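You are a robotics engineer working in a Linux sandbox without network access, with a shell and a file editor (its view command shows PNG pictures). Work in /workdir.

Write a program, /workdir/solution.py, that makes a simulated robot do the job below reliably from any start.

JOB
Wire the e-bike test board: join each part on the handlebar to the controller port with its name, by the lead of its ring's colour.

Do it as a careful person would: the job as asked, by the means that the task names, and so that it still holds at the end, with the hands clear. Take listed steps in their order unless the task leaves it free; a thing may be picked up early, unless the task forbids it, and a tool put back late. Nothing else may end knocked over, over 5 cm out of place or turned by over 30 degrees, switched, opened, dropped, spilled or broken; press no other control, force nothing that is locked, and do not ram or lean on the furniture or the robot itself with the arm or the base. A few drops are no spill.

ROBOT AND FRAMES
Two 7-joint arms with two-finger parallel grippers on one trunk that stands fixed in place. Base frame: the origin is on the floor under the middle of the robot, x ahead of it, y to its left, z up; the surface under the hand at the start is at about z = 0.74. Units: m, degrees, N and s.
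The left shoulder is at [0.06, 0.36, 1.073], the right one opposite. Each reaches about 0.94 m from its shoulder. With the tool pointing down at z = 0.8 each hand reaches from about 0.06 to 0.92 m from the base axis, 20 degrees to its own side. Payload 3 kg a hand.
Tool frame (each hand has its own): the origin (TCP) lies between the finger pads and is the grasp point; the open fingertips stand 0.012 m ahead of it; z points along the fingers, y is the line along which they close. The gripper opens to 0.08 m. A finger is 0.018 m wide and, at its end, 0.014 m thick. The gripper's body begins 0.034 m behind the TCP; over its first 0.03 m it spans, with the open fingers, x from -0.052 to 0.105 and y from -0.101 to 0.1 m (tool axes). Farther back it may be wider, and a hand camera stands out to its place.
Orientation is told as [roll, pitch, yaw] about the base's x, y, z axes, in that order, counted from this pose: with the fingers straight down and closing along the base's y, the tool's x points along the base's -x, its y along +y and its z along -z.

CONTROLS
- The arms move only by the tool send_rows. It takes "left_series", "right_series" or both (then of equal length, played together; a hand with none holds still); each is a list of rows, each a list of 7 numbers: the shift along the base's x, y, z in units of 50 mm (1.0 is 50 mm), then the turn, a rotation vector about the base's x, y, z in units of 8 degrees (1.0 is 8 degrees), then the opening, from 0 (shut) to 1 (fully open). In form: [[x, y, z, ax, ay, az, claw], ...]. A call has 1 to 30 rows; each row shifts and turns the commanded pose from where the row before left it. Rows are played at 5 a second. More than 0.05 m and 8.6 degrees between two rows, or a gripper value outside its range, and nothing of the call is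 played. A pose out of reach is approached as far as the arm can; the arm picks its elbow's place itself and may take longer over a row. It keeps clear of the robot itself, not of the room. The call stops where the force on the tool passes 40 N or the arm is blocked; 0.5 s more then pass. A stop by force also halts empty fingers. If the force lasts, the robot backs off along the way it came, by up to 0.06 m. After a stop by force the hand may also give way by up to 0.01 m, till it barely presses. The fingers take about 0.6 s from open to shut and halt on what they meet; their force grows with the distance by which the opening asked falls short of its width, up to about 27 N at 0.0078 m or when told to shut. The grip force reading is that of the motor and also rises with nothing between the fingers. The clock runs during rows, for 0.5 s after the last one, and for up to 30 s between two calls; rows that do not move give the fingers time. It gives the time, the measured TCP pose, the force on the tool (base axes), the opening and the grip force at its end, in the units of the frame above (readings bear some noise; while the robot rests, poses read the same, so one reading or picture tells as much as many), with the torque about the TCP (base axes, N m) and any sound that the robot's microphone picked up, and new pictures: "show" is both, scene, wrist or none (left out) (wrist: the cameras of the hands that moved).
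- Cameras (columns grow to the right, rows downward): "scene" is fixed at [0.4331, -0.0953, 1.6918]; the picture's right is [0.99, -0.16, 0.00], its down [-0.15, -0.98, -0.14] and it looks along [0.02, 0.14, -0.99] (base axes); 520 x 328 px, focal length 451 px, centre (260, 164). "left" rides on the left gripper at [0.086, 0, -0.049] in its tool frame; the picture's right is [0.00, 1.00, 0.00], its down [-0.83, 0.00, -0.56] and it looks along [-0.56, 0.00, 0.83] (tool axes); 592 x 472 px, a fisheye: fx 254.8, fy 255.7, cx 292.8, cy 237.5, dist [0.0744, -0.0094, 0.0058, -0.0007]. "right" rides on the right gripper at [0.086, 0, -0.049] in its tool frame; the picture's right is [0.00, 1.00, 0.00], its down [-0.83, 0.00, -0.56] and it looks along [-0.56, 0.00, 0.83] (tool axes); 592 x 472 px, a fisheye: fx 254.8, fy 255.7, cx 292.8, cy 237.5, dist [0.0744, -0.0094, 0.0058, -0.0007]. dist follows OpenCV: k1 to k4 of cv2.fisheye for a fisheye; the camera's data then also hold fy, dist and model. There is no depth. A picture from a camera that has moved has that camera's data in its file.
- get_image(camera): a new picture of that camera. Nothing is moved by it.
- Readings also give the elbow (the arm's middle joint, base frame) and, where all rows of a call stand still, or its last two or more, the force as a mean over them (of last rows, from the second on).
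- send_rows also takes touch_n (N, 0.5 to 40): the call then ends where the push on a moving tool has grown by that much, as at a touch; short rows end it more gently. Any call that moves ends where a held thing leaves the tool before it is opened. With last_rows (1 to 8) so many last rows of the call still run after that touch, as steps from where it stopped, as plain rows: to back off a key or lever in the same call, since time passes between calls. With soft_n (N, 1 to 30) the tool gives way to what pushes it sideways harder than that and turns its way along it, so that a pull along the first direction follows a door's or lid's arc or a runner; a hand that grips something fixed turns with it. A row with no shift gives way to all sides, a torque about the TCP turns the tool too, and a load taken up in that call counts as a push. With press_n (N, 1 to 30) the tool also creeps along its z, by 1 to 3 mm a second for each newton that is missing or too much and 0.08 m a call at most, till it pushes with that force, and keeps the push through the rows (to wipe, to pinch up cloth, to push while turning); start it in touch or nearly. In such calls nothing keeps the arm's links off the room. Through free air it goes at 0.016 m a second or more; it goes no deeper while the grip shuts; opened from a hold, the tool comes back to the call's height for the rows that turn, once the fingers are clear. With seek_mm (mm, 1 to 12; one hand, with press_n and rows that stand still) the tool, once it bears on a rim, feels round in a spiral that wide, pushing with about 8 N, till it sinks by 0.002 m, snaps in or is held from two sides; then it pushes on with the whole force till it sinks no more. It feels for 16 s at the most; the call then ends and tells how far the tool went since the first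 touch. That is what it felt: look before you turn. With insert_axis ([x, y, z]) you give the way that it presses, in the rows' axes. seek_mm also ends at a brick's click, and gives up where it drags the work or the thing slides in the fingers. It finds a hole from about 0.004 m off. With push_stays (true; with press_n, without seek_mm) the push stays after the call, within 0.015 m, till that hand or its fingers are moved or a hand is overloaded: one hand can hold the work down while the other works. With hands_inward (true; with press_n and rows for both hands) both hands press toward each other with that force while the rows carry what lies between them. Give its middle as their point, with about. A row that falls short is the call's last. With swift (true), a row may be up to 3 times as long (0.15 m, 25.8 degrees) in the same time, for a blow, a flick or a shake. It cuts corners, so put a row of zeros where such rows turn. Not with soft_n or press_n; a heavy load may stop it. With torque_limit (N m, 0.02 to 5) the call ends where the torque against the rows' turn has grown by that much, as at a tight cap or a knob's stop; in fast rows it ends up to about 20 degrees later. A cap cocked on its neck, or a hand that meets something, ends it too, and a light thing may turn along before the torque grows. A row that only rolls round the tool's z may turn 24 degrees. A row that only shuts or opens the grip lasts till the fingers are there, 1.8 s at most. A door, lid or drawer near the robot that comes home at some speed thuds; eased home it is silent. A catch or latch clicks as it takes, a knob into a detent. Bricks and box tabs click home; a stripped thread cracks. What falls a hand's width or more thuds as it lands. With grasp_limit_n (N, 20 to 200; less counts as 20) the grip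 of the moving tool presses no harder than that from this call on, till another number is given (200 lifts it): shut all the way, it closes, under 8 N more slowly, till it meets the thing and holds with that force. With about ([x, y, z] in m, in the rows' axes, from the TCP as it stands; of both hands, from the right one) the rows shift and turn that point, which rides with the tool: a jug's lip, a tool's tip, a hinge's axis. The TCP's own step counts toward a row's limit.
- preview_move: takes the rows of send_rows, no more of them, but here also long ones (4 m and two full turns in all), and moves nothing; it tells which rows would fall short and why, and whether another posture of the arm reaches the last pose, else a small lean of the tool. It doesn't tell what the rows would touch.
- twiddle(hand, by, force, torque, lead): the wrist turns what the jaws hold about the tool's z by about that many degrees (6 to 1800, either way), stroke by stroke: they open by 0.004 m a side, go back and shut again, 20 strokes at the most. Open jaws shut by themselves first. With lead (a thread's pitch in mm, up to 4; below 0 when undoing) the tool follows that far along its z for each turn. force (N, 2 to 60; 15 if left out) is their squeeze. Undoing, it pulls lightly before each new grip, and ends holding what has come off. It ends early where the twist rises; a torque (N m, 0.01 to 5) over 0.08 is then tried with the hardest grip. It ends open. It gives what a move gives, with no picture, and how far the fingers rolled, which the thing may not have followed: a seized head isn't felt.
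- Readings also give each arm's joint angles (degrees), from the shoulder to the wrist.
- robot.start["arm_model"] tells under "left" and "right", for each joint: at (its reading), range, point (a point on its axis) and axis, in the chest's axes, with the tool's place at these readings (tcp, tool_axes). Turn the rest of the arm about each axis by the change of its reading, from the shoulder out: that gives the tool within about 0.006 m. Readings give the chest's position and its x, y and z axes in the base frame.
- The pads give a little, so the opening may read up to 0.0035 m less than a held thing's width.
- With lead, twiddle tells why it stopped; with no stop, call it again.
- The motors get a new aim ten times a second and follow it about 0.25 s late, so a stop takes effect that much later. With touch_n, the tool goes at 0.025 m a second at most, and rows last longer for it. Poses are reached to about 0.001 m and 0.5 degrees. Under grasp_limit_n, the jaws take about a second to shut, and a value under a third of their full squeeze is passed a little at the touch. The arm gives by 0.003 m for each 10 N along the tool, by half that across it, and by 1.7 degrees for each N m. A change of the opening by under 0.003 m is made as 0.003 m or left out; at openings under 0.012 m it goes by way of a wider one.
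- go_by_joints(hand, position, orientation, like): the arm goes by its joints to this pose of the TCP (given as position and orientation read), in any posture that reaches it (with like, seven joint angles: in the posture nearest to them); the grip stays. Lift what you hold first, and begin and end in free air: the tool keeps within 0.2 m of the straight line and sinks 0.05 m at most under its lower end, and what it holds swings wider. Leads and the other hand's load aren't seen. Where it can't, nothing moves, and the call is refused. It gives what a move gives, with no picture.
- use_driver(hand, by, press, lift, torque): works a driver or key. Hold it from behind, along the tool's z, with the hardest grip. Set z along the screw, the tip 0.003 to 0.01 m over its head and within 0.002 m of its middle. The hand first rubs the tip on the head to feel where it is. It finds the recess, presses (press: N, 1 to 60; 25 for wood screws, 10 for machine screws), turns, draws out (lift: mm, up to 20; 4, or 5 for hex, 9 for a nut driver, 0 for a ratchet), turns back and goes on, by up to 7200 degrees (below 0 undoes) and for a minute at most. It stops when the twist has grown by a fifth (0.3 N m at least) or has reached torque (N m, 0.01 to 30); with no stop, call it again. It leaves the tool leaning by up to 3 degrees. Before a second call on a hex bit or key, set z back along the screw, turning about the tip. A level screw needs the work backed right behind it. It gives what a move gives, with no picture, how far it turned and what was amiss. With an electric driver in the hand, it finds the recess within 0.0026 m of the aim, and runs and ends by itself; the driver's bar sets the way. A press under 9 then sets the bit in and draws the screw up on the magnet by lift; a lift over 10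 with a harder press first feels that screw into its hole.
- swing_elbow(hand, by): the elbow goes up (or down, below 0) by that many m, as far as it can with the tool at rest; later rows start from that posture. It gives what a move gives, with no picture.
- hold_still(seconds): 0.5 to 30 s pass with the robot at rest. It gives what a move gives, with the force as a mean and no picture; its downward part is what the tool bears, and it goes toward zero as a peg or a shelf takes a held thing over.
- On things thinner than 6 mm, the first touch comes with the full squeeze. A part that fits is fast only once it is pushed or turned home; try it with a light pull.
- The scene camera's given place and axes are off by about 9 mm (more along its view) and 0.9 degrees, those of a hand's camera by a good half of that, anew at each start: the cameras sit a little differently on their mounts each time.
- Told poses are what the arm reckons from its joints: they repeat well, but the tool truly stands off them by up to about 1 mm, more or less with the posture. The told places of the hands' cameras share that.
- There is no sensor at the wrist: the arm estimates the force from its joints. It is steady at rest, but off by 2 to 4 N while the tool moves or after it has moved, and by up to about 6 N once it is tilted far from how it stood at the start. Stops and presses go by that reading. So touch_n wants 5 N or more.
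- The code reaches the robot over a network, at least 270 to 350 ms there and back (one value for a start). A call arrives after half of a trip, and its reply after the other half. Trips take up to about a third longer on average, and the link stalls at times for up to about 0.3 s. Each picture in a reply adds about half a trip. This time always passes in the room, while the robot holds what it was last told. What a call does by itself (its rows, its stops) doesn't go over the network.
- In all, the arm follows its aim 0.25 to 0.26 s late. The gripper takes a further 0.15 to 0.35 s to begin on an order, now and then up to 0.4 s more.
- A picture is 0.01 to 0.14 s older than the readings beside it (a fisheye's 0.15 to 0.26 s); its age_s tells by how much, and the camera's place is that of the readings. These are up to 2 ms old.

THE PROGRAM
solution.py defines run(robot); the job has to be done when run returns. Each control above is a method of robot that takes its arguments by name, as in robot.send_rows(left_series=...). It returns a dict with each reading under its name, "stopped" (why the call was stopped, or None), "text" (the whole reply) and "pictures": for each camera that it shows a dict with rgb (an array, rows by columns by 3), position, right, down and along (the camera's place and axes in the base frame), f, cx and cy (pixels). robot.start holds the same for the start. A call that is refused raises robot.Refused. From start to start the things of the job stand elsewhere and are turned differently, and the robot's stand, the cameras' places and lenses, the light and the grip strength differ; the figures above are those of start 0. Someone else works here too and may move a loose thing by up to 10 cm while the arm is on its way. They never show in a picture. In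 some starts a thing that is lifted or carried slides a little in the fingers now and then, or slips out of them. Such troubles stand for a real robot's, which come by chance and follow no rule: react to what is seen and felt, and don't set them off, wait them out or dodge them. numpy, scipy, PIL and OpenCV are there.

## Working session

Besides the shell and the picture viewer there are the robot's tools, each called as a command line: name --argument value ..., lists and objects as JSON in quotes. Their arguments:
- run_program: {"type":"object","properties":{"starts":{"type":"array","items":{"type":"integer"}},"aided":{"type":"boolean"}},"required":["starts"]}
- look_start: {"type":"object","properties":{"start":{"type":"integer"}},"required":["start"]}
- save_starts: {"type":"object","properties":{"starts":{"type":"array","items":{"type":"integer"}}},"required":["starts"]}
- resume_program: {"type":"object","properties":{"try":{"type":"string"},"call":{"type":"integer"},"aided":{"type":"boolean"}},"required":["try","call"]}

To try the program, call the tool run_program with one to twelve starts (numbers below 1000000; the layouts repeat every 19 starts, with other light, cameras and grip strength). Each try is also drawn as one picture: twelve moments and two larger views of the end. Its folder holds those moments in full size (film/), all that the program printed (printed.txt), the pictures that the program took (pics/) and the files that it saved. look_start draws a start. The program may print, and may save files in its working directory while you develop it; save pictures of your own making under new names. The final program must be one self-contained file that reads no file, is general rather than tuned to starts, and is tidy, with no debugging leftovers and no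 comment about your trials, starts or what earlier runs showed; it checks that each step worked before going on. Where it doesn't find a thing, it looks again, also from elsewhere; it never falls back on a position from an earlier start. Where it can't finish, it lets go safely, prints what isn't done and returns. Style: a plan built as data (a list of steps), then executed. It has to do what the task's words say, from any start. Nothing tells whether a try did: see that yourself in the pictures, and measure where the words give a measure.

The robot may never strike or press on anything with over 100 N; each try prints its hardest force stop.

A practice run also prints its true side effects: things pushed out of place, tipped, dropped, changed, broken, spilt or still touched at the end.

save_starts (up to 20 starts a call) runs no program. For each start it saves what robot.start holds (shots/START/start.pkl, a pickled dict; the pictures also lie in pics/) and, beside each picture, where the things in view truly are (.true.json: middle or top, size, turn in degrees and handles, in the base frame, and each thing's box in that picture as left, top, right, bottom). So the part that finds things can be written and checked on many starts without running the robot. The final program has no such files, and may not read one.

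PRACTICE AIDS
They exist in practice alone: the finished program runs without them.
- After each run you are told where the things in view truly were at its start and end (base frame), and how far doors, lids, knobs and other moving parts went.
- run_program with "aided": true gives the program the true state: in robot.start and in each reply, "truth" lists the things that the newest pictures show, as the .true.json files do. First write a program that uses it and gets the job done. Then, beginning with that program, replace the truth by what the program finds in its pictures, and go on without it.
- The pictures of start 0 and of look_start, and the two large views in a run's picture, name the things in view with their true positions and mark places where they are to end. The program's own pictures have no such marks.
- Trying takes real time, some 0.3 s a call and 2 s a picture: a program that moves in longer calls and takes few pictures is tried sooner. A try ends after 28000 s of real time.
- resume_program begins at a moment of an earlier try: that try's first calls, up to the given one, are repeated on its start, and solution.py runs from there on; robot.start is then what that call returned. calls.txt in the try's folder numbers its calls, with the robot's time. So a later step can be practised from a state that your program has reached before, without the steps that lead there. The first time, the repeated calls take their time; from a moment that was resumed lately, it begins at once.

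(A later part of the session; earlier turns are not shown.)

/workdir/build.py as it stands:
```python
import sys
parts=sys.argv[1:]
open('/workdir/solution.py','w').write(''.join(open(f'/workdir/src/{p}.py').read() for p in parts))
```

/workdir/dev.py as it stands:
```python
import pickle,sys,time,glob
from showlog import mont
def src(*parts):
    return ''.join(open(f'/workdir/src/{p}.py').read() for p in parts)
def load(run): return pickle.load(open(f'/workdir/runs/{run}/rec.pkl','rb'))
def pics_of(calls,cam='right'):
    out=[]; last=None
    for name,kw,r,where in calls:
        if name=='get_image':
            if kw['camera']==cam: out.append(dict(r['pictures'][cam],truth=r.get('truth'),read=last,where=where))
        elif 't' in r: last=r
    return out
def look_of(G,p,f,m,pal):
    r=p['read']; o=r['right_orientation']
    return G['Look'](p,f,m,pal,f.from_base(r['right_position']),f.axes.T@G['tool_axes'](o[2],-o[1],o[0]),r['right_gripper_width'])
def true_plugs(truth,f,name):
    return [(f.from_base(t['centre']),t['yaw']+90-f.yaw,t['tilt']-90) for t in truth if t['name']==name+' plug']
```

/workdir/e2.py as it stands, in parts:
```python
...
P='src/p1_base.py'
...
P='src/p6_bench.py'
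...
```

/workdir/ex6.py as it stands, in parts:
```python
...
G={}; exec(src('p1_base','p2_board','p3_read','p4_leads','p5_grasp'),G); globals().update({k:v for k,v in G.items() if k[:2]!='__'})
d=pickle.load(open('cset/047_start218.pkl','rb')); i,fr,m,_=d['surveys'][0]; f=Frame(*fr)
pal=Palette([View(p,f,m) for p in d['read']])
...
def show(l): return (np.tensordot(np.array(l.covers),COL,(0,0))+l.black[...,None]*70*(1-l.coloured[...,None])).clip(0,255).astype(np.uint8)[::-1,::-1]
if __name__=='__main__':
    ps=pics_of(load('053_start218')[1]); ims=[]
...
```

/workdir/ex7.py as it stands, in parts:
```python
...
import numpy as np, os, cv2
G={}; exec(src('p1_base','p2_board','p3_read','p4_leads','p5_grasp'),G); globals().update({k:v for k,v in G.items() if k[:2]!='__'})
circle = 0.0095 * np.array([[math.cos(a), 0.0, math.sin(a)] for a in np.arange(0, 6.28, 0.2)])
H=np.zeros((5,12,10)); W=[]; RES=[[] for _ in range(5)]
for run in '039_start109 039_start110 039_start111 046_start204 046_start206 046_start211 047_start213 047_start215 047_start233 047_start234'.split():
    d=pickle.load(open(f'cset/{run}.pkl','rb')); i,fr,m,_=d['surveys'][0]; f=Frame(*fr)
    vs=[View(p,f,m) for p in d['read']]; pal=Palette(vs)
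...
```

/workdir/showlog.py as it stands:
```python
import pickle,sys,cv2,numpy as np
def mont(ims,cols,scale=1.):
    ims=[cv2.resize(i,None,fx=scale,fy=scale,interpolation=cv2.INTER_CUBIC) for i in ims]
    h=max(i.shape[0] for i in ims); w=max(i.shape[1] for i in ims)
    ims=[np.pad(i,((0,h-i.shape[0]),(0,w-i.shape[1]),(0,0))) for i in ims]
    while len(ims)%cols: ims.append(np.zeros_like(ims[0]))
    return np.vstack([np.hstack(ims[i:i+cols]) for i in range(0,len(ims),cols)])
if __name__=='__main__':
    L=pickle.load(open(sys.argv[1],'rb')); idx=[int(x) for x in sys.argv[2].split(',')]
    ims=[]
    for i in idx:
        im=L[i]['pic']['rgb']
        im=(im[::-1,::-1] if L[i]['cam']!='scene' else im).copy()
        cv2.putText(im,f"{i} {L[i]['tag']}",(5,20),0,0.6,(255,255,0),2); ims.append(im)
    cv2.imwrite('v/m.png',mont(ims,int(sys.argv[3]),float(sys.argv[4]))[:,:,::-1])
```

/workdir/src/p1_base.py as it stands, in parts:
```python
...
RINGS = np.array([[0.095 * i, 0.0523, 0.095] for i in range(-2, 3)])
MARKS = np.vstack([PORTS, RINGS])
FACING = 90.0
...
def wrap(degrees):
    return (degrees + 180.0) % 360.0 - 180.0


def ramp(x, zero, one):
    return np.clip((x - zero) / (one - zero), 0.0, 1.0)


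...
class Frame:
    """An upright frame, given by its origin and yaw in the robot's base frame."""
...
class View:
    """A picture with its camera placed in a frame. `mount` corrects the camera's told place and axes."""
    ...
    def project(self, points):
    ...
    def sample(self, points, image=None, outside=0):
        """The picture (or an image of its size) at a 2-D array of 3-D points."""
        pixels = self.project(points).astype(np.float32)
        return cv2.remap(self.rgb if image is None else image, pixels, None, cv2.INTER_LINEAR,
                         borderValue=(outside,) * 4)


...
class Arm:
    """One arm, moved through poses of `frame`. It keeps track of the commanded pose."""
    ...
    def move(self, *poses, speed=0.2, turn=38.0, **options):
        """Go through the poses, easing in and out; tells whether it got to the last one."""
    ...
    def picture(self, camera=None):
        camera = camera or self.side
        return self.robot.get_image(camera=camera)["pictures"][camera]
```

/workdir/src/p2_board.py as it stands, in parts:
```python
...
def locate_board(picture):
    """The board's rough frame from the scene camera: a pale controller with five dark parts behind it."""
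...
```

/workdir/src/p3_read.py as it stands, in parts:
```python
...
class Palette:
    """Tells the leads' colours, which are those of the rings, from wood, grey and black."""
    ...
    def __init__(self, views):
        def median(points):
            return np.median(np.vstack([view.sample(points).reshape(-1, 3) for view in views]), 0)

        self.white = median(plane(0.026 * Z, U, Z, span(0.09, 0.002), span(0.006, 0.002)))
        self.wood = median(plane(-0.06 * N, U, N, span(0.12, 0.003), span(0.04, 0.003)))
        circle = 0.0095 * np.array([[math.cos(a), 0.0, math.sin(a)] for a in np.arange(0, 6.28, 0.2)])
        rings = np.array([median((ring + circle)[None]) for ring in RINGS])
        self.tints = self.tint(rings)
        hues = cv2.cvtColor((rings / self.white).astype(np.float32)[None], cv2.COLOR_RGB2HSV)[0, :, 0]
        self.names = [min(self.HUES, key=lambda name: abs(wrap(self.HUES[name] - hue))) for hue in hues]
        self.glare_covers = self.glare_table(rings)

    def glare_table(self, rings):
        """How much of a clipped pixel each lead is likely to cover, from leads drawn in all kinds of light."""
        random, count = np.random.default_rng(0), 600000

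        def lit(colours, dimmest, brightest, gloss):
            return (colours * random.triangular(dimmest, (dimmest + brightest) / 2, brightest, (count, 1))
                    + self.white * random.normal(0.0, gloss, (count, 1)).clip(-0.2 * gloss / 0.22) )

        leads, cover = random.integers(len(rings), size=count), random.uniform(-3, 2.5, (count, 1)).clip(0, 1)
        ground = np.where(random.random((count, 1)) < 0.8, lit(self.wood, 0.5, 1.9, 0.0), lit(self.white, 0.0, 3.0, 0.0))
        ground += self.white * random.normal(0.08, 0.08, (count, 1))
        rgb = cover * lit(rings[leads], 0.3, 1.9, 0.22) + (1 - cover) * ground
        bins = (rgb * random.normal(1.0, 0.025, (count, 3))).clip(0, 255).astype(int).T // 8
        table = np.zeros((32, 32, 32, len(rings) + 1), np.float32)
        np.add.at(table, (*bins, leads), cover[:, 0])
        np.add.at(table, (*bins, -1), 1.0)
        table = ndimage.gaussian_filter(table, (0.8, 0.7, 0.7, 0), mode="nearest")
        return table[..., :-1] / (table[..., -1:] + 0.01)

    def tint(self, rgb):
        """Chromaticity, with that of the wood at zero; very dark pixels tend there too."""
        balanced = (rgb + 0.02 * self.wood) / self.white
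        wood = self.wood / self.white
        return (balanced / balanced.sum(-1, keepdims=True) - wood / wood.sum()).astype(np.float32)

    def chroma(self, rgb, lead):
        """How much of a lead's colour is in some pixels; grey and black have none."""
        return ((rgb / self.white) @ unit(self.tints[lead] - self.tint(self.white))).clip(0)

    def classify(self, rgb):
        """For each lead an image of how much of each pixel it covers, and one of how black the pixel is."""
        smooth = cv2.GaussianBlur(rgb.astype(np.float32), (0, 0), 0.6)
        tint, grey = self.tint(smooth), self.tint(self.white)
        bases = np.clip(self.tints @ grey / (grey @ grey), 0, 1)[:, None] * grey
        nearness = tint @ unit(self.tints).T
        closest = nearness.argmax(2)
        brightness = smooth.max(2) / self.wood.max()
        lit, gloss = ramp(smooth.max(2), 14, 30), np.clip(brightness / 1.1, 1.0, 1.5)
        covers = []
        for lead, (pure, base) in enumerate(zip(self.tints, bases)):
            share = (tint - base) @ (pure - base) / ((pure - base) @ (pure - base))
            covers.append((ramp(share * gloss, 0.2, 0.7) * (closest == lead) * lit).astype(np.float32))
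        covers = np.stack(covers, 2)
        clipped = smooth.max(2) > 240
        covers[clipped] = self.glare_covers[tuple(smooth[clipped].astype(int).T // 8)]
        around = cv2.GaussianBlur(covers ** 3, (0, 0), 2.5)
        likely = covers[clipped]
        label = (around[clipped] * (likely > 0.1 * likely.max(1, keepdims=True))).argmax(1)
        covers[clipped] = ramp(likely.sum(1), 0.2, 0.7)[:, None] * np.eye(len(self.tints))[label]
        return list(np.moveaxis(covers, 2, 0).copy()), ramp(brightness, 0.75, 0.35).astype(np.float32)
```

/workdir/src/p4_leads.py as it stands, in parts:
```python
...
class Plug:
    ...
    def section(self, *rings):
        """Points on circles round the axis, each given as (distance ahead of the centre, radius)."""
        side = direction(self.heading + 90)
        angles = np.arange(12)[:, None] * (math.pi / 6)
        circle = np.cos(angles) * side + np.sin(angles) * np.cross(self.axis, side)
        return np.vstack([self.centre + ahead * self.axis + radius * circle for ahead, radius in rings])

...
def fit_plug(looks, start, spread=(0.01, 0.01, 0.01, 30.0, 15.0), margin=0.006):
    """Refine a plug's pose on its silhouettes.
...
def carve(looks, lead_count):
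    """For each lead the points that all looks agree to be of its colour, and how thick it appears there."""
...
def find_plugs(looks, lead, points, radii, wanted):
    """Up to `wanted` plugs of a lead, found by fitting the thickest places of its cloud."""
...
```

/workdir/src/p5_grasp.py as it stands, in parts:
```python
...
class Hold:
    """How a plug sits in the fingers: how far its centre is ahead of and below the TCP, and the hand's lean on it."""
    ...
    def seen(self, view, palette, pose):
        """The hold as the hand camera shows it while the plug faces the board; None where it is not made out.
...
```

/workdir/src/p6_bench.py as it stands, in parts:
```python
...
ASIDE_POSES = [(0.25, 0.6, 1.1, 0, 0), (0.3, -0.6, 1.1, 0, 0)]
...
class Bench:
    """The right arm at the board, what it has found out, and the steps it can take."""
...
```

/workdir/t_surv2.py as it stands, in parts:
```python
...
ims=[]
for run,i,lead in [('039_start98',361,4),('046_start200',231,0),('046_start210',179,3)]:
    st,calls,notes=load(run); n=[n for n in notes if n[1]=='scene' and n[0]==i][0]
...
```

View /workdir/v/m.png

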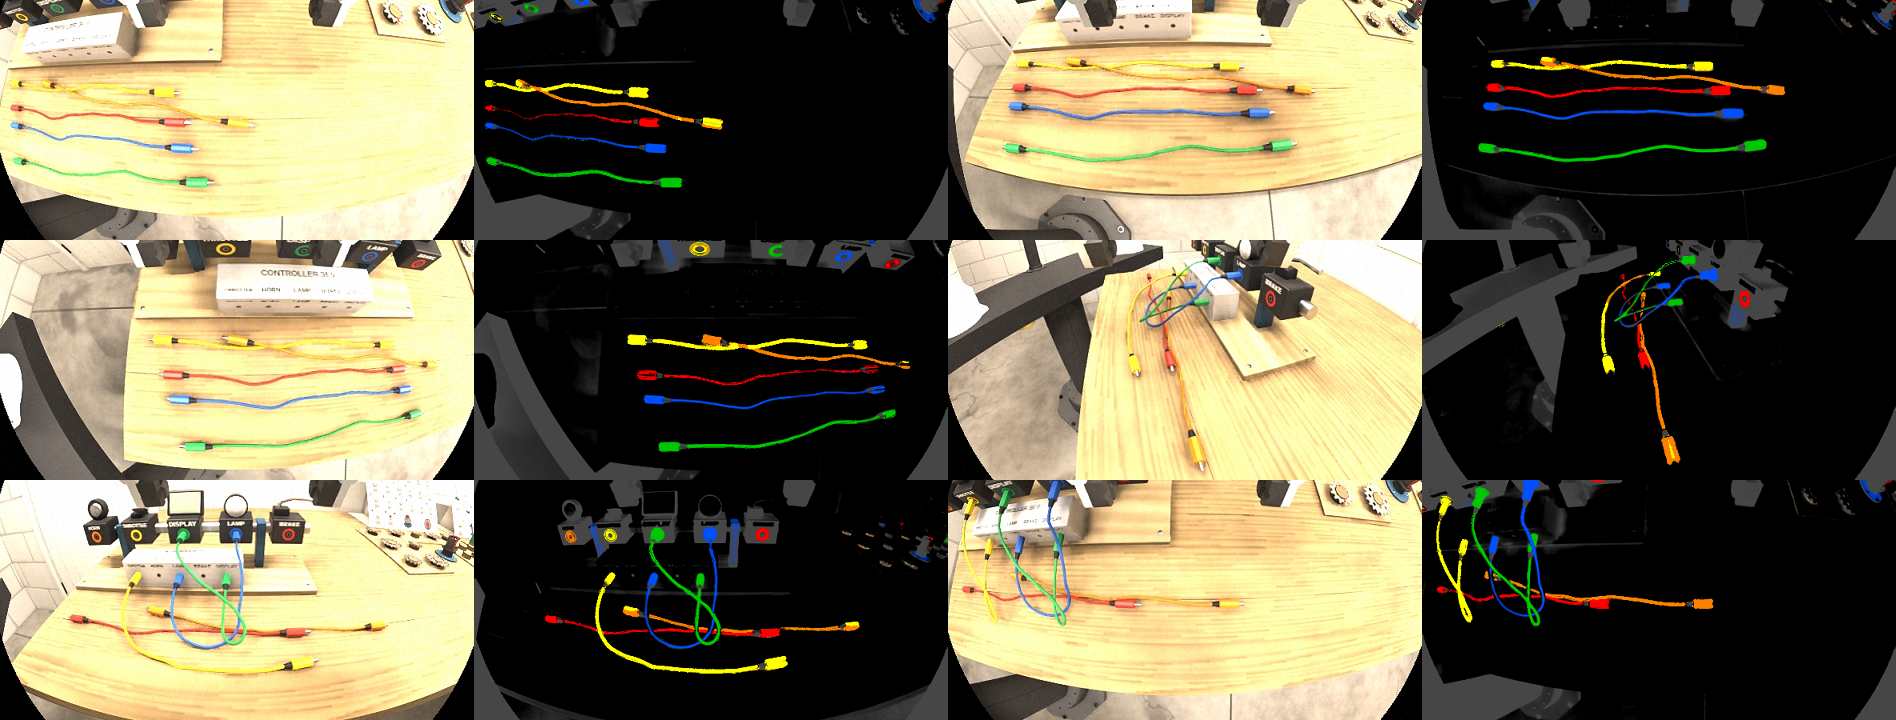

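```bash
cd /workdir; cat > tune.py <<'E'
from dev import *
import numpy as np, os, cv2
from scipy import ndimage
G={}; exec(src('p1_base','p2_board').replace('xx','xx')+open('src_bak4/p3_read.py').read()+src('p4_leads','p5_grasp'),G); globals().update({k:v for k,v in G.items() if k[:2]!='__'})
names=['orange','yellow','green','blue','red']
circle = 0.0095 * np.array([[math.cos(a), 0.0, math.sin(a)] for a in np.arange(0, 6.28, 0.2)])
def gain(p,g): return dict(p,rgb=(p['rgb'].astype(np.float32)*g).clip(0,255).round().astype(np.uint8))
cases=[]
for run,T in [('047_start218',0),('039_start109',240),('046_start204',240),('046_start206',200),('047_start215',250),('047_start233',180),('039_start111',220),('046_start209',0),('046_start200',0)]:
    d=pickle.load(open(f'cset/{run}.pkl','rb')); i,fr,m,_=d['surveys'][0]; f=Frame(*fr)
    pal0=Palette([View(p,f,m) for p in d['read']]); g=T/pal0.wood.max() if T else 1
    vs=[View(gain(p,g),f,m) for p in d['read']]; pal=Palette(vs)
    rings=np.array([np.median(np.vstack([v.sample((ring+circle)[None])[0] for v in vs]),0) for ring in RINGS])
    ps=sum([s[3] for s in d['surveys'][:2 if T else 3]],[])+[h[1] for h in d['hovers'][:8:2]]; items=[]
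    for p in ps:
        l0=look_of(G,p,f,m,pal0); q=gain(p,g); base=np.stack(pal.classify(q['rgb'])[0],2)
        smooth=cv2.GaussianBlur(q['rgb'].astype(np.float32),(0,0),0.6)
        bodies=np.full(smooth.shape[:2],-1,np.int8); rim=np.zeros(smooth.shape[:2],bool)
        for k in (0,1,4):
            for c,h,pi in true_plugs(p['truth'],f,names[k]):
                if abs(c[2]-0.0065)>0.002: continue
                mk=np.zeros(smooth.shape[:2],np.uint8)
                cv2.fillConvexPoly(mk,cv2.convexHull(l0.project(Plug(k,c,h).section((-0.009,0.0045),(0.011,0.0045))).round().astype(np.int32)),1)
                bodies[(mk>0)&~l0.hidden&(l0.covers[2]+l0.covers[3]<0.2)]=k
        items.append((smooth,base,np.stack(l0.covers,2) if T else None,bodies))
    cases.append((run,pal,rings,items))
def table(pal,rings,P):
    random,count=np.random.default_rng(0),P['n']
    tri=lambda *a: random.triangular(*a,(count,1))
    leads,cover=random.integers(5,size=count),random.uniform(*P['cov'],(count,1)).clip(0,1)
    ground=np.where(random.random((count,1))<0.8,pal.wood*tri(*P['wood'])+pal.white*tri(*P['wg']),pal.white*tri(0,1.5,3))
    rgb=cover*(rings[leads]*tri(*P['light'])+pal.white*tri(*P['gloss']))+(1-cover)*ground
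    bins=(rgb*random.normal(1,P['noise'],(count,3))).clip(0,255).astype(int).T//8
    t=np.zeros((32,32,32,6),np.float32); np.add.at(t,(*bins,leads),cover[:,0]); np.add.at(t,(*bins,-1),1.0)
    t=ndimage.gaussian_filter(t,(P['sm'],)*3+(0,),mode='nearest')
    return t[...,:-1]/(t[...,-1:]+0.01)
def apply(t,smooth,base,P):
    covers=base.copy(); clipped=smooth.max(2)>P['thr']
    likely=covers[clipped]=t[tuple(smooth[clipped].astype(int).T//8)]
    w=covers**P['pw']
    around=cv2.GaussianBlur(w,(0,0),P['sig'])
    label=(around[clipped]*(likely/(likely.max(1,keepdims=True)+1e-6))**P['own']*np.array([P['bias'],1,1,1,1])).argmax(1)
    covers[clipped]=ramp(likely.sum(1),*P['ramp'])[:,None]*np.eye(5)[label]
    return covers
def score(P,verbose=False):
    tot=0
    for run,pal,rings,items in cases:
        t=table(pal,rings,P) if P else None; e=np.zeros((3,5)); n=np.zeros((3,5))+1e-9
        for smooth,base,ref,bodies in items:
            c=apply(t,smooth,base,P) if P else base
            for k in (0,1,4):
                b=bodies==k
                if b.sum()>20: e[0,k]+=(1-c[...,k][b]).mean(); n[0,k]+=1
            if ref is not None:
                df=(c-ref).reshape(-1,5); s=ref.reshape(-1,5).sum(0)
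                e[1]+=(-df).clip(0).sum(0); e[2]+=df.clip(0).sum(0); n[1:]+=s
        r=e/n; tot+=(r[0]**1.5).sum()*(3 if run[-3:]=='218' else 1)+(r[1:]**1.5).sum()*0.6
        if verbose: print(run,'body',r[0,[0,1,4]].round(2),'lost',r[1].round(2),'extra',r[2].round(2))
    return tot
P0=dict(n=300000,cov=(-3,2.5),wood=(0.5,1.2,1.9),wg=(-0.1,0.08,0.3),light=(0.3,1.1,1.9),gloss=(-0.2,0.0,0.6),noise=0.025,sm=0.7,thr=240,pw=3,sig=2.5,own=0.1,bias=1.0,ramp=(0.2,0.7))
if __name__=='__main__':
    print(score(None,True)); t0=time.time(); print(score(P0,True),time.time()-t0)
E
python tune.py
```

```text
047_start218 body [0.77 0.16 0.42] lost [0. 0. 0. 0. 0.] extra [0. 0. 0. 0. 0.]
039_start109 body [0.69 0.24 0.43] lost [0.35 0.25 0.01 0.01 0.14] extra [0.13 0.13 0.01 0.03 0.03]
046_start204 body [0.7  0.26 0.37] lost [0.33 0.34 0.02 0.02 0.14] extra [0.17 0.18 0.   0.03 0.03]
046_start206 body [0.45 0.07 0.21] lost [0.17 0.08 0.   0.01 0.05] extra [0.02 0.13 0.01 0.02 0.  ]
047_start215 body [0.69 0.31 0.52] lost [0.43 0.42 0.02 0.03 0.26] extra [0.14 0.21 0.01 0.03 0.04]
047_start233 body [0.51 0.18 0.06] lost [0.1  0.08 0.   0.   0.02] extra [0.02 0.09 0.02 0.03 0.01]
039_start111 body [0.62 0.12 0.28] lost [0.31 0.17 0.   0.01 0.1 ] extra [0.06 0.1  0.01 0.02 0.01]
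046_start209 body [0.18 0.01 0.1 ] lost [0. 0. 0. 0. 0.] extra [0. 0. 0. 0. 0.]
046_start200 body [0.12 0.05 0.09] lost [0. 0. 0. 0. 0.] extra [0. 0. 0. 0. 0.]
9.312409388425754
047_start218 body [0.31 0.1  0.12] lost [0. 0. 0. 0. 0.] extra [0. 0. 0. 0. 0.]
039_start109 body [0.29 0.09 0.14] lost [0.05 0.11 0.   0.   0.01] extra [0.22 0.12 0.02 0.04 0.11]
046_start204 body [0.25 0.11 0.12] lost [0.05 0.2  0.01 0.   0.02] extra [0.32 0.08 0.02 0.04 0.11]
046_start206 body [0.17 0.01 0.12] lost [0.01 0.01 0.   0.   0.02] extra [0.05 0.06 0.01 0.02 0.04]
047_start215 body [0.2  0.13 0.12] lost [0.12 0.16 0.01 0.   0.03] extra [0.19 0.24 0.04 0.09 0.15]
047_start233 body [0.17 0.05 0.02] lost [0.02 0.02 0.   0.   0.01] extra [0.03 0.04 0.02 0.03 0.03]
039_start111 body [0.21 0.05 0.11] lost [0.04 0.04 0.   0.01 0.01] extra [0.11 0.12 0.01 0.02 0.1 ]
046_start209 body [0.17 0.01 0.1 ] lost [0. 0. 0. 0. 0.] extra [0. 0. 0. 0. 0.]
046_start200 body [0.09 0.04 0.08] lost [0. 0. 0. 0. 0.] extra [0. 0. 0. 0. 0.]
2.555393225811503 6.952162265777588
```

```bash
cd /workdir; cat > tune2.py <<'E'
from tune import *
cv2.setNumThreads(1)
P=dict(P0); best=score(P)
opts=dict(gloss=[(-0.2,0.0,0.8),(-0.25,0.1,0.9),(-0.3,0.0,1.1)],light=[(0.3,1.2,2.1),(0.3,1.3,1.8),(0.2,1.0,1.7),(0.4,1.4,2.3)],sig=[1.5,3.5,5],pw=[1,2,5],own=[0.03,0.25,0.5],bias=[1.5,2.2,0.7],
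 ramp=[(0.25,0.75),(0.3,0.8),(0.15,0.6),(0.35,0.7)],wood=[(0.4,1.1,1.7),(0.5,1.3,2.1)],wg=[(-0.05,0.08,0.25),(-0.15,0.08,0.4),(-0.1,0.0,0.2)],thr=[230,247],cov=[(-2,3),(-6,3)],noise=[0.012,0.04],sm=[0.5,1.0])
for rnd in range(1):
    for k,vs in opts.items():
        for v in vs:
            s=score(dict(P,**{k:v}))
            if s<best-0.005: best=s; P[k]=v; print(k,v,round(s,3),flush=True)
print(P); score(P,True)
E
timeout 570 python tune2.py
```

```text
light (0.3, 1.2, 2.1) 2.367
light (0.4, 1.4, 2.3) 2.321
sig 3.5 2.262
sig 5 2.234
pw 2 2.197
own 0.03 2.189
bias 0.7 2.058
wood (0.4, 1.1, 1.7) 2.044
wg (-0.15, 0.08, 0.4) 2.009
cov (-2, 3) 1.99
noise 0.04 1.915
{'n': 300000, 'cov': (-2, 3), 'wood': (0.4, 1.1, 1.7), 'wg': (-0.15, 0.08, 0.4), 'light': (0.4, 1.4, 2.3), 'gloss': (-0.2, 0.0, 0.6), 'noise': 0.04, 'sm': 0.7, 'thr': 240, 'pw': 2, 'sig': 5, 'own': 0.03, 'bias': 0.7, 'ramp': (0.2, 0.7)}
047_start218 body [0.16 0.07 0.1 ] lost [0. 0. 0. 0. 0.] extra [0. 0. 0. 0. 0.]
039_start109 body [0.23 0.07 0.13] lost [0.05 0.1  0.   0.   0.01] extra [0.2  0.12 0.02 0.04 0.12]
046_start204 body [0.21 0.09 0.11] lost [0.05 0.19 0.01 0.   0.02] extra [0.29 0.09 0.02 0.04 0.13]
046_start206 body [0.17 0.01 0.12] lost [0.01 0.02 0.   0.   0.02] extra [0.05 0.05 0.01 0.02 0.04]
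047_start215 body [0.15 0.1  0.11] lost [0.1  0.15 0.01 0.   0.03] extra [0.19 0.23 0.04 0.07 0.16]
047_start233 body [0.14 0.03 0.02] lost [0.02 0.01 0.   0.   0.01] extra [0.02 0.04 0.02 0.03 0.03]
039_start111 body [0.14 0.04 0.1 ] lost [0.03 0.07 0.   0.01 0.01] extra [0.14 0.09 0.02 0.02 0.1 ]
046_start209 body [0.17 0.01 0.1 ] lost [0. 0. 0. 0. 0.] extra [0. 0. 0. 0. 0.]
046_start200 body [0.09 0.04 0.08] lost [0. 0. 0. 0. 0.] extra [0. 0. 0. 0. 0.]
```

```bash
cd /workdir; sed -i "s|(likely/(likely.max(1,keepdims=True)+1e-6))\*\*P\['own'\]\*np.array(\[P\['bias'\],1,1,1,1\])|(likely>=P['own']*likely.max(1,keepdims=True))|" tune.py; cat > tune2.py <<'E'
from tune import *
cv2.setNumThreads(1)
P={'n': 300000, 'cov': (-2, 3), 'wood': (0.4, 1.1, 1.7), 'wg': (-0.15, 0.08, 0.4), 'light': (0.4, 1.4, 2.3), 'gloss': (-0.2, 0.0, 0.6), 'noise': 0.04, 'sm': 0.7, 'thr': 240, 'pw': 2, 'sig': 5, 'own': 0.03, 'bias': 0.7, 'ramp': (0.2, 0.7)}
best=score(P); print(best)
opts=dict(own=[0.01,0.1],light=[(0.3,1.2,2.1),(0.4,1.2,2.0),(0.4,1.3,2.2)],gloss=[(-0.2,0.0,0.8),(-0.25,0.1,0.7),(-0.15,0.1,0.4)],sig=[3.5,7],pw=[1,1.5,3],
 ramp=[(0.25,0.75),(0.3,0.8),(0.35,0.7)],wood=[(0.3,1.0,1.6),(0.5,1.2,1.9)],wg=[(-0.1,0.1,0.3),(-0.2,0.0,0.6)],thr=[247],cov=[(-3,3),(-2,4)],noise=[0.03,0.055],sm=[0.5,1.0])
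for k,vs in opts.items():
    for v in vs:
        s=score(dict(P,**{k:v})); print('  ',k,v,round(s,2),end='')
        if s<best-0.005: best=s; P[k]=v; print(' *',end='',flush=True)
print(P); score(P,True)
E
timeout 570 python tune2.py
```

```text
2.0732824754106156
   own 0.01 2.04 *   own 0.1 2.18   light (0.3, 1.2, 2.1) 2.01 *   light (0.4, 1.2, 2.0) 2.03   light (0.4, 1.3, 2.2) 2.0   gloss (-0.2, 0.0, 0.8) 2.04   gloss (-0.25, 0.1, 0.7) 2.01   gloss (-0.15, 0.1, 0.4) 2.19   sig 3.5 2.09   sig 7 1.94 *   pw 1 1.99   pw 1.5 1.95   pw 3 1.95   ramp (0.25, 0.75) 1.96   ramp (0.3, 0.8) 1.99   ramp (0.35, 0.7) 1.97   wood (0.3, 1.0, 1.6) 1.91 *   wood (0.5, 1.2, 1.9) 1.98   wg (-0.1, 0.1, 0.3) 1.94   wg (-0.2, 0.0, 0.6) 1.89 *   thr 247 2.0   cov (-3, 3) 1.91   cov (-2, 4) 1.92   noise 0.03 1.91   noise 0.055 1.89 *   sm 0.5 1.94   sm 1.0 1.93{'n': 300000, 'cov': (-2, 3), 'wood': (0.3, 1.0, 1.6), 'wg': (-0.2, 0.0, 0.6), 'light': (0.3, 1.2, 2.1), 'gloss': (-0.2, 0.0, 0.6), 'noise': 0.055, 'sm': 0.7, 'thr': 240, 'pw': 2, 'sig': 7, 'own': 0.01, 'bias': 0.7, 'ramp': (0.2, 0.7)}
047_start218 body [0.14 0.06 0.12] lost [0. 0. 0. 0. 0.] extra [0. 0. 0. 0. 0.]
039_start109 body [0.23 0.07 0.15] lost [0.05 0.1  0.   0.   0.02] extra [0.2  0.11 0.02 0.04 0.1 ]
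046_start204 body [0.21 0.08 0.12] lost [0.04 0.21 0.01 0.   0.02] extra [0.3  0.09 0.01 0.04 0.1 ]
046_start206 body [0.17 0.01 0.12] lost [0.01 0.02 0.   0.   0.02] extra [0.05 0.05 0.01 0.02 0.04]
047_start215 body [0.09 0.1  0.13] lost [0.1  0.16 0.01 0.   0.04] extra [0.2  0.2  0.04 0.07 0.13]
047_start233 body [0.14 0.03 0.02] lost [0.02 0.01 0.   0.   0.01] extra [0.03 0.04 0.02 0.03 0.03]
039_start111 body [0.15 0.04 0.12] lost [0.03 0.05 0.   0.01 0.01] extra [0.12 0.1  0.01 0.02 0.09]
046_start209 body [0.17 0.01 0.1 ] lost [0. 0. 0. 0. 0.] extra [0. 0. 0. 0. 0.]
046_start200 body [0.09 0.04 0.08] lost [0. 0. 0. 0. 0.] extra [0. 0. 0. 0. 0.]
```

```bash
cd /workdir; cp src_bak4/p3_read.py src/p3_read.py; python - <<'E'
s=open('src/p3_read.py').read()
s=s.replace('''        self.names = [min(self.HUES, key=lambda name: abs(wrap(self.HUES[name] - hue))) for hue in hues]
''','''        self.names = [min(self.HUES, key=lambda name: abs(wrap(self.HUES[name] - hue))) for hue in hues]
        self.glare_covers = self.glare_table(rings)

    def glare_table(self, rings):
        """For clipped colours, how much of the pixel each lead likely covers; drawn up from all kinds of light."""
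        random, count = np.random.default_rng(0), 300000

        def lit(colours, brightest):
            light = random.triangular(0.3, 0.6 * brightest, brightest, (count, 1))
            return light * colours + random.triangular(-0.2, 0.0, 0.6, (count, 1)) * self.white

        leads, cover = random.integers(len(rings), size=count), random.uniform(-2, 3, (count, 1)).clip(0, 1)
        ground = np.where(random.random((count, 1)) < 0.8, lit(self.wood, 1.6), lit(self.white, 3.0))
        rgb = (cover * lit(rings[leads], 2.1) + (1 - cover) * ground) * random.normal(1.0, 0.05, (count, 3))
        cells = rgb.clip(0, 255).astype(int).T // 8
        table = np.zeros((32, 32, 32, len(rings) + 1), np.float32)
        np.add.at(table, (*cells, leads), cover[:, 0])
        np.add.at(table, (*cells, -1), 1.0)
        table = ndimage.gaussian_filter(table, (0.7, 0.7, 0.7, 0), mode="nearest")
        return table[..., :-1] / (table[..., -1:] + 0.01)

    def mend_glare(self, rgb, covers):
        """Sort clipped pixels anew. Where their colour would fit several leads, the pixels round them decide."""
        clipped = rgb.max(2) > 240
        likely = self.glare_covers[tuple(rgb[clipped].astype(int).T // 8)]
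        amount = np.maximum(ramp(likely.sum(1), 0.2, 0.7), covers[clipped].sum(1))
        covers[clipped] = likely
        around = cv2.GaussianBlur(covers ** 2, (0, 0), 6)[clipped]
        leads = (around * (likely >= 0.01 * likely.max(1, keepdims=True))).argmax(1)
        covers[clipped] = amount[:, None] * np.eye(len(self.tints))[leads]
''')
s=s.replace('''        covers = []
        for lead, (pure, base) in enumerate(zip(self.tints, bases)):
            share = (tint - base) @ (pure - base) / ((pure - base) @ (pure - base))
            covers.append((ramp(share * gloss, 0.2, 0.7) * (closest == lead) * lit).astype(np.float32))
        return covers, ramp(brightness, 0.75, 0.35).astype(np.float32)
''','''        covers = np.zeros_like(nearness)
        for lead, (pure, base) in enumerate(zip(self.tints, bases)):
            share = (tint - base) @ (pure - base) / ((pure - base) @ (pure - base))
            covers[..., lead] = ramp(share * gloss, 0.2, 0.7) * (closest == lead) * lit
        self.mend_glare(smooth, covers)
        return cv2.split(covers), ramp(brightness, 0.75, 0.35).astype(np.float32)
''')
open('src/p3_read.py','w').write(s)
E
cat > t_gain.py <<'E'
# usage: t_gain.py P3FILE run:T ...   end-to-end plug finding, seat scores, hover fits and holds with the pictures rescaled
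from dev import *
import numpy as np, os, cv2
from multiprocessing import Pool
cv2.setNumThreads(1)
G={}; exec(src('p1_base','p2_board')+open(sys.argv[1]).read()+src('p4_leads','p5_grasp'),G); globals().update({k:v for k,v in G.items() if k[:2]!='__'})
names=['orange','yellow','green','blue','red']
def gain(p,g): return dict(p,rgb=(p['rgb'].astype(np.float32)*g).clip(0,255).round().astype(np.uint8))
def one(arg):
    run,T=arg.split(':'); T=float(T)
    d=pickle.load(open(glob.glob(f'cset/*start{run}.pkl')[-1],'rb')); i,fr,m,_=d['surveys'][0]; f=Frame(*fr)
    g=T/Palette([View(p,f,m) for p in d['read']]).wood.max() if T else 1
    pal=Palette([View(gain(p,g),f,m) for p in d['read']]); good=np.zeros(5,int); tot=np.zeros(5,int); bad=[]; seats=[]; errs=[]
    for i,_,_,ps in d['surveys']:
        looks=[look_of(G,gain(p,g),f,m,pal) for p in ps]
        for lead,(pts,rad) in enumerate(carve(looks,5)):
            ts=[t for p in ps for t in true_plugs(p['truth'],f,names[lead])]
            ts=[t for k,t in enumerate(ts) if all(np.linalg.norm(t[0]-o[0])>0.004 for o in ts[:k])]
            seat=[t for t in ts if np.linalg.norm(MARKS-0.014*N-t[0],axis=1).min()<0.004]
            for t in seat:
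                rad=rad*(np.linalg.norm(pts-t[0],axis=1)>0.022); S=MARKS[np.linalg.norm(MARKS-0.014*N-t[0],axis=1).argmin()]-0.014*N
                seats.append(fit_plug(looks,Plug(lead,S,FACING),spread=(0.006,0.001,0.001,2.0,2.0)).score)
            loose=[t for t in ts if not any(t is s for s in seat) and t[0][2]>-0.01]; tot[lead]+=len(loose)
            for p in find_plugs(looks,lead,pts,rad,2-len(seat)):
                t=min(ts,key=lambda t:np.linalg.norm(t[0]-p.centre)); e=np.linalg.norm(t[0]-p.centre)*1e3; h=abs(wrap(p.heading-t[1]))
                if e<4 and (h<10 or (h>170 and lead==3)): good[lead]+=1; errs.append(e)
                else: bad.append(f'{names[lead]}:d{e:.0f}h{h:.0f}s{p.score:.2f}')
    hv=[]
    for n,p in d['hovers']:
        pl=Plug(**n[2]['plug']); q=fit_plug([look_of(G,gain(p,g),f,m,pal)],pl,spread=(0.005,0.005,0.0003,10.0,1.0))
        ts=true_plugs(p['truth'],f,names[pl.lead])
        if ts: hv.append((q.score,min(np.linalg.norm(t[0]-q.centre) for t in ts)*1e3))
    hd=[]
    for n,p in d['holds']:
        h=Hold(**n[2]).seen(View(gain(p,g),f,m),pal,n[3]); hd.append(np.nan if h is None else 0 if n[4] is None else abs(h.below-n[4]['below'])*1e3+abs(h.tilt-n[4]['tilt'])/5)
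    hv=np.array(hv); hd=np.array(hd)
    return f"{arg} missed {tot-good} of {tot.sum()} err {np.mean(errs):.2f} seat min {min(seats):.2f} hover min {hv[:,0].min():.2f} maxerr {hv[:,1].max():.1f} hold none {np.isnan(hd).sum()} diff {np.nanmax(hd):.1f} {' '.join(bad)}"
if __name__=='__main__':
    for r in Pool(2).imap(one,sys.argv[2:]): print(r,flush=True)
E
time python t_gain.py src/p3_read.py 218:0 109:240 204:240 215:250 111:220 206:200 233:180 211:240 214:240 217:230 109:55 204:60
```

```text
218:0 missed [0 0 0 0 0] of 22 err 1.59 seat min 0.52 hover min 0.82 maxerr 1.4 hold none 0 diff 0.0 
109:240 missed [0 0 0 0 0] of 19 err 1.94 seat min 0.41 hover min 0.64 maxerr 1.2 hold none 0 diff 0.4 
204:240 missed [0 0 0 0 0] of 19 err 1.54 seat min 0.44 hover min 0.66 maxerr 1.8 hold none 0 diff 0.4 
215:250 missed [0 0 0 0 0] of 20 err 2.26 seat min 0.38 hover min 0.70 maxerr 3.0 hold none 0 diff 0.3 
111:220 missed [0 0 0 0 0] of 23 err 2.28 seat min 0.39 hover min 0.76 maxerr 2.2 hold none 0 diff 0.2 
206:200 missed [0 0 0 0 0] of 20 err 1.06 seat min 0.46 hover min 0.60 maxerr 1.5 hold none 0 diff 0.1 
233:180 missed [0 0 0 0 0] of 20 err 1.37 seat min 0.34 hover min 0.74 maxerr 2.4 hold none 0 diff 0.1 
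211:240 missed [0 0 0 0 0] of 19 err 1.04 seat min 0.44 hover min 0.76 maxerr 1.4 hold none 0 diff 0.4 
214:240 missed [0 0 0 0 0] of 23 err 1.78 seat min 0.47 hover min 0.73 maxerr 2.1 hold none 0 diff 0.4 
217:230 missed [0 0 0 0 0] of 24 err 1.69 seat min 0.45 hover min 0.62 maxerr 2.2 hold none 0 diff 0.4 
109:55 missed [0 0 0 0 0] of 19 err 1.93 seat min 0.57 hover min 0.61 maxerr 1.3 hold none 0 diff 0.0 
204:60 missed [0 0 0 0 0] of 19 err 1.53 seat min 0.58 hover min 0.62 maxerr 2.0 hold none 0 diff 0.1 
real	1m59.789s
user	3m52.185s
sys	0m1.415s
```

```bash
cd /workdir; A=$(ls cset | sed 's/.*start//; s/.pkl/:0/' | grep -v '^218' | tr '\n' ' '); python t_gain.py src/p3_read.py $A > new.txt; python t_gain.py src_bak4/p3_read.py $A > old.txt; diff old.txt new.txt | grep '^[<>]' | sort -k2,2 -s | cut -c1-150 | head -60; echo; grep -vc '\[0 0 0 0 0\]' old.txt new.txt
```

```text
< 102:0 missed [0 0 0 0 0] of 19 err 1.42 seat min 0.18 hover min 0.71 maxerr 1.7 hold none 0 diff 0.0 
> 102:0 missed [0 0 0 0 0] of 19 err 1.41 seat min 0.18 hover min 0.71 maxerr 1.7 hold none 0 diff 0.0 
< 200:0 missed [0 0 0 0 0] of 24 err 1.36 seat min 0.46 hover min 0.70 maxerr 9.0 hold none 0 diff 0.0 
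> 200:0 missed [0 0 0 0 0] of 24 err 1.34 seat min 0.47 hover min 0.70 maxerr 9.1 hold none 0 diff 0.0 
< 208:0 missed [0 0 0 0 0] of 18 err 1.43 seat min 0.38 hover min 0.70 maxerr 1.8 hold none 0 diff 0.0 
> 208:0 missed [0 0 0 0 0] of 18 err 1.43 seat min 0.38 hover min 0.72 maxerr 1.8 hold none 0 diff 0.0 
< 216:0 missed [0 0 0 0 0] of 19 err 1.04 seat min 0.30 hover min 0.72 maxerr 1.9 hold none 0 diff 0.0 
> 216:0 missed [0 0 0 0 0] of 19 err 1.03 seat min 0.30 hover min 0.72 maxerr 1.9 hold none 0 diff 0.0 
< 98:0 missed [0 0 0 0 0] of 17 err 1.21 seat min 0.38 hover min 0.68 maxerr 1.6 hold none 0 diff 0.0 
> 98:0 missed [0 0 0 0 0] of 17 err 1.18 seat min 0.38 hover min 0.68 maxerr 1.6 hold none 0 diff 0.0 

old.txt:3
new.txt:3
```

```bash
cd /workdir; grep -v '\[0 0 0 0 0\]' new.txt; grep 'd[0-9]*h' new.txt; awk '{print $13}' new.txt | sort -n | head -8 | tr '\n' ' '; python tl.py 046_start200 | grep -B1 -A3 hover | grep -A3 -B2 -m3 'pinch'; cat > t_scene.py <<'E'
from dev import *
import numpy as np, os
G={}; exec(src('p1_base','p2_board','p3_read'),G); globals().update({k:v for k,v in G.items() if k[:2]!='__'})
def gain(p,g): return dict(p,rgb=(p['rgb'].astype(np.float32)*g).clip(0,255).round().astype(np.uint8))
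for run in '047_start212 047_start213 047_start215 047_start216 047_start218 047_start219 046_start203 046_start209'.split():
    st,calls,notes=load(run); p=pics_of(calls,'scene')[-1]; fr=Frame(*[n for n in notes if n[1]=='scene'][0][3]); o=[]
    for g in (0.4,1,1.6,2.0,2.4):
        f=locate_board(gain(p,g)); o.append('None' if f is None else '%.0f/%.0f'%(1e3*np.linalg.norm(f.origin-fr.origin),f.yaw-fr.yaw))
    print(run,np.median(p['rgb'][60:260,130:390].reshape(-1,3),0),*o)
E
python t_scene.py
```

```text
110:0 missed [0 0 0 0 1] of 19 err 1.59 seat min 0.35 hover min 0.76 maxerr 2.3 hold none 0 diff 0.0 
203:0 missed [0 0 0 1 0] of 20 err 1.94 seat min 0.43 hover min 0.77 maxerr 1.9 hold none 0 diff 0.0 blue:d4h1s0.53
221:0 missed [0 4 0 0 0] of 21 err 2.00 seat min 0.33 hover min 0.74 maxerr 3.0 hold none 0 diff 0.0 yellow:d3h178s0.81 yellow:d3h178s0.70 yellow:d3h180s0.69 yellow:d2h179s0.72
203:0 missed [0 0 0 1 0] of 20 err 1.94 seat min 0.43 hover min 0.77 maxerr 1.9 hold none 0 diff 0.0 blue:d4h1s0.53
221:0 missed [0 4 0 0 0] of 21 err 2.00 seat min 0.33 hover min 0.74 maxerr 3.0 hold none 0 diff 0.0 yellow:d3h178s0.81 yellow:d3h178s0.70 yellow:d3h180s0.69 yellow:d2h179s0.72
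min min min min min min min min #19 t30 take (1, 20.0) yellow
  #21 hover pinch (-189,-46,16,23,28) o27 c6.9 fit (-184,-45,6,-176,1)0.76 true (-185,-44,6,-177,0)
  #36 sv 22222  found (-209,-139,6,180,0)0.83 (122,-33,6,25,0)0.81 true (-209,-138,7,180,0) (123,-33,7,25,0)
  #38 hover pinch (116,-39,16,73,28) o42 c3.0 fit (122,-33,6,26,0)0.95 true (123,-33,7,25,0)
  #53 sv 12221  found (-47,-140,6,-169,0)0.86 (305,-103,6,4,0)0.81 true (-47,-140,6,-169,0) (305,-103,7,3,0)
  #55 hover sq (299,-103,15,4,20) o22 c0.0 fit (305,-103,6,3,-1)0.94 true (305,-103,7,3,0)
  #66 hold (6.9,8.2,p0) seen (9.4,p4) true (0.6,6.8,8.2) p6
--
#73 t169 take (1, 28.0) yellow
  #81 sv 21222  found (174,-119,6,18,0)0.86 true (174,-119,7,17,0)
  #83 hover pinch (177,-116,15,-30,15) o42 c6.2 fit (174,-119,6,16,-1)0.75 true (174,-119,7,17,0)
    #83 t196 send/pick (177,-115,18,-30,15,0) F(-1,-0,1) w43.0  the force on the tool changed by as much as  
  #97 sv 21222  found (155,-147,6,12,0)0.85 true (156,-147,7,12,-2)
  #99 hover sq (149,-148,16,12,28) o18 c0.7 fit (156,-147,6,12,-1)0.89 true (156,-147,7,12,-2)
047_start212 [146. 124.  89.] 4/0 4/0 4/0 8/-3 None
047_start213 [110.  92.  63.] 9/0 9/0 14/0 9/0 9/0
047_start215 [96. 80. 56.] 21/-0 21/-0 21/-0 21/-0 21/-0
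047_start216 [143. 127. 103.] 16/0 16/0 17/0 None None
047_start218 [99. 85. 59.] 5/0 5/0 5/0 5/0 5/0
047_start219 [118.  99.  67.] 4/0 4/0 4/0 4/0 4/0
046_start203 [131. 107.  71.] 6/0 6/0 6/0 6/0 6/0
046_start209 [136. 114.  76.] 35/0 35/0 35/0 35/0 35/0
```

```bash
cd /workdir; cat runs/047_start221/printed.txt; python tl.py 047_start221 | cut -c1-210 | head -90
```

```text
Setback with the yellow lead (take): the plug slipped out of the fingers.
Setback with the blue lead (plug_in): the plug has shifted too far in the fingers.
Setback with the red lead (plug_in): the plug has shifted too far in the fingers.
All five leads are wired.
real s 2192 cpu 114 sim 1112.0
   names [1 0 4 2 3] 1.2
  #19 sv 22222  
#19 t30 take (1, 20.0) yellow
  #21 hover pinch (-213,-48,15,20,15) o27 c6.7 fit (-210,-46,6,-178,1)0.74 true (-210,-46,6,-179,0)
  #37 sv 22222  found (-212,-130,6,-175,0)0.74 (125,-36,6,14,0)0.78 true (-211,-129,6,-175,0) (128,-36,7,13,0)
  #39 hover pinch (124,-37,16,74,28) o52 c4.0 fit (125,-36,6,14,-0)0.95 true (128,-36,7,13,0)
    #43 t111 send/carry (318,-100,47,0,29,-0) F(1,-1,2) w0.0  the held thing left the tool; the commanded  
  #55 sv 22222  
#55 t130 take (2, 20.0) green
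  #57 hover sq (165,-181,16,-1,20) o22 c0.0 fit (172,-179,6,-1,-1)0.74 true (174,-180,6,0,0)
  #69 hold (5.1,9.5,p0) seen (10.1,p1) true (0.1,7.4,9.0) p1
  t8.3  #72 seek 4 end-want (2.1,-1.1,0.6) SNAP 3s
#75 t191 take (2, 28.0) green
  #84 sv 22122  found (338,-126,6,11,0)0.81 true (341,-125,7,11,0)
  #86 hover pinch (341,-124,15,-24,15) o35 c2.2 fit (341,-124,6,8,-1)0.90 true (341,-125,7,11,0)
  #101 sv 22122  found (323,-156,6,12,0)0.86 true (326,-155,7,13,0)
  #103 hover sq (317,-157,16,12,28) o22 c0.0 fit (324,-154,6,13,-1)0.82 true (326,-155,7,13,0)
  #110 hold (5.6,9.4,p0) seen (9.7,p0) true (0.6,8.8,9.2) p1
  t6.9  #113 seek 7 end-want (-0.2,-1.3,-0.2) SNAP 2s
#117 t290 take (0, 20.0) orange
  #126 sv 22022  found (-112,-162,6,-177,0)0.73 (241,-144,6,5,0)0.85 true (-111,-161,7,-178,0) (244,-144,7,4,0)
  #128 hover sq (235,-145,16,5,20) o22 c4.0 fit (243,-142,6,4,-0)0.89 true (244,-144,7,4,0)
    #134 t339 send/carry (-87,-66,151,140,20,0) F(2,-1,2) w11.9  ['heard: thud']
  #140 hold (5.9,9.6,p0) seen (8.0,p2) true (0.6,9.3,7.7) p1
  t7.7  #143 seek 1 end-want (0.1,-0.6,0.0) SNAP 2s
#147 t363 take (0, 28.0) orange
  #155 sv 12022  found (218,-129,6,20,0)0.80 true (220,-128,7,20,0)
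  #157 hover sq (213,-132,16,20,28) o20 c0.9 fit (219,-127,6,21,-0)0.89 true (220,-128,7,20,0)
  #172 sv 12022  found (195,-149,6,13,0)0.79 true (198,-149,6,14,0)
  #174 hover sq (189,-150,16,13,28) o22 c0.0 fit (196,-147,6,14,-1)0.87 true (198,-149,6,14,0)
  #181 hold (5.7,9.9,p-0) seen (9.7,p2) true (0.5,8.1,9.0) p2
  t5.4  #184 seek 5 end-want (-0.2,0.5,-0.3) SNAP 2s
#188 t453 take (3, 20.0) blue
  #196 sv 02022  found (-35,-87,6,158,0)0.75 (287,-34,6,38,0)0.80 true (-34,-85,7,159,0) (290,-33,7,39,0)
  #198 hover sq (282,-37,16,38,20) o22 c0.0 fit (287,-32,6,39,-1)0.84 true (290,-33,7,39,0)
  column -20
  #210 hold (6.0,9.4,p0) seen (9.9,p0) true (-0.6,8.6,9.7) p0
  t6.8  #213 seek 2 end-want (-0.1,0.3,-0.9) SNAP 2s
#217 t524 take (3, 28.0) blue
  #225 sv 02012  found (242,-123,6,26,0)0.84 true (244,-123,6,28,0)
  #227 hover pinch (237,-125,18,46,0) o26 c2.5 fit (242,-122,6,28,-0)0.92 true (244,-123,6,28,0)
  #242 sv 02012  found (237,-148,6,17,0)0.85 true (239,-147,6,18,0)
  #244 hover sq (231,-150,16,17,28) o22 c0.0 fit (237,-147,6,18,-1)0.81 true (239,-147,6,18,0)
  #251 hold (6.8,9.1,p0) seen (15.4,p21) true (-0.3,8.6,8.7) p1
  #266 sv 02012  
#266 t628 take (3, 28.0) blue
  #268 hover sq (236,-139,16,18,28) o22 c0.0 fit (242,-135,6,19,-1)0.82 true (244,-136,7,19,0)
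  #275 hold (6.1,9.1,p0) seen (9.4,p1) true (0.6,8.5,9.1) p1
  t5.0  #278 seek 8 end-want (-0.6,0.1,0.7) SNAP 2s
#282 t672 take (1, 20.0) yellow
  #291 sv 02002  found (256,-46,6,17,0)0.69 (-71,-29,6,126,0)0.72 true (258,-45,7,-163,0) (-70,-29,7,-53,0)
  #293 hover sq (250,-48,16,17,20) o22 c0.0 fit (257,-44,6,17,-1)0.90 true (258,-45,7,-163,0)
  #305 hold (6.0,8.9,p0) seen (10.2,p5) true (0.3,8.2,9.0) p6
  t6.1  #308 seek 0 end-want (-0.2,0.7,-0.7) SNAP 2s
#312 t745 take (1, 28.0) yellow
  #320 sv 01002  found (187,-143,6,-20,0)0.81 true (189,-143,7,160,0)
  #322 hover sq (181,-141,16,-20,28) o22 c0.3 fit (188,-141,6,-20,-0)0.85 true (189,-143,7,160,0)
  #329 hold (5.4,8.8,p-0) seen (9.0,p1) true (0.3,7.4,8.7) p0
  t5.8  #332 seek 6 end-want (-0.2,0.4,0.1) SNAP 2s
#336 t799 take (4, 20.0) red
  #344 sv 00002  found (260,-85,6,16,0)0.77 (-92,-92,6,177,0)0.85 true (-90,-92,7,175,0) (263,-85,7,15,0)
  #346 hover sq (254,-87,16,16,20) o22 c0.0 fit (261,-84,6,16,-1)0.87 true (263,-85,7,15,0)
  column -35
  #358 hold (6.8,9.2,p0) seen (12.8,p4) true (-0.1,9.0,11.9) p5
    #367 t885 send/set_down (-84,-151,21,175,16,-0) F(1,1,3) w11.5  the force on the tool changed by as much as  
  #379 sv 00002  
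#379 t907 take (4, 20.0) red
  #381 hover sq (250,-125,16,11,20) o22 c0.0 fit (257,-122,6,11,-1)0.87 true (259,-123,7,11,0)
  column 25
  #393 hold (5.5,8.6,p-0) seen (9.3,p4) true (-0.6,7.3,8.3) p3
  t5.0  #396 seek 3 end-want (0.2,1.2,-0.4) SNAP 2s
#400 t962 take (4, 28.0) red
  #409 sv 00001  found (316,-122,6,8,0)0.70 true (319,-121,7,7,0)
  #411 hover sq (310,-122,16,8,28) o22 c0.0 fit (317,-120,6,7,-1)0.81 true (319,-121,7,7,0)
  #418 hold (5.6,9.8,p0) seen (10.4,p2) true (0.1,7.8,9.0) p0
  t5.6  #421 seek 9 end-want (-0.1,0.5,-0.6) SNAP 2s
   pressed 5 [-0.3  1.7 -0.2]
   pressed 6 [-0.1  1.9 -0.3]
   pressed 7 [ 0.1  1.9 -0. ]
   pressed 8 [ 0.2  1.9 -0.2]
   pressed 9 [ 0.1  1.7 -0.2]
  #473 sv 00000  
```

```bash
cd /workdir; cat > src/x_high.py <<'E'


def run(robot):
    b = Bench(robot); left = Arm(robot, "left"); left.move(ASIDE_POSES[0]); b.arm.move(ASIDE_POSES[1])
    f = locate_board(left.picture("scene")); o = [f.origin[:2].round(3).tolist()]
    for pose in [(0.52, -0.05, 1.15, 45, -15), (0.5, -0.03, 1.08, 45, 0)]:
        ok = b.arm.move(pose); g = locate_board(b.arm.picture())
        o.append((ok, None if g is None else (round(1e3 * np.linalg.norm(g.origin - f.origin)), g.yaw - f.yaw)))
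    print(*o)
E
python build.py p1_base p2_board p3_read p4_leads p5_grasp p6_bench x_high dev_rec; python - <<'E'
import json,glob,collections
c=collections.defaultdict(list)
for s in range(19):
    t=json.load(open(f'/workdir/shots/{s}/pics/000_scene.true.json')); t=t if isinstance(t,list) else t.get('things',t)
    if s==0: print([x['name'] for x in t])
    for x in t:
        if 'controller' in x['name'] or 'board' in x['name']: c[x['name']].append((s,[round(v,2) for v in x.get('centre',x.get('top'))[:2]]))
for k,v in c.items(): print(k,v)
E
```

```text
['orange lead', 'orange plug', 'orange plug', 'yellow lead', 'yellow plug', 'yellow plug', 'green lead', 'green plug', 'green plug', 'blue lead', 'blue plug', 'blue plug', 'red lead', 'red plug', 'red plug']
```

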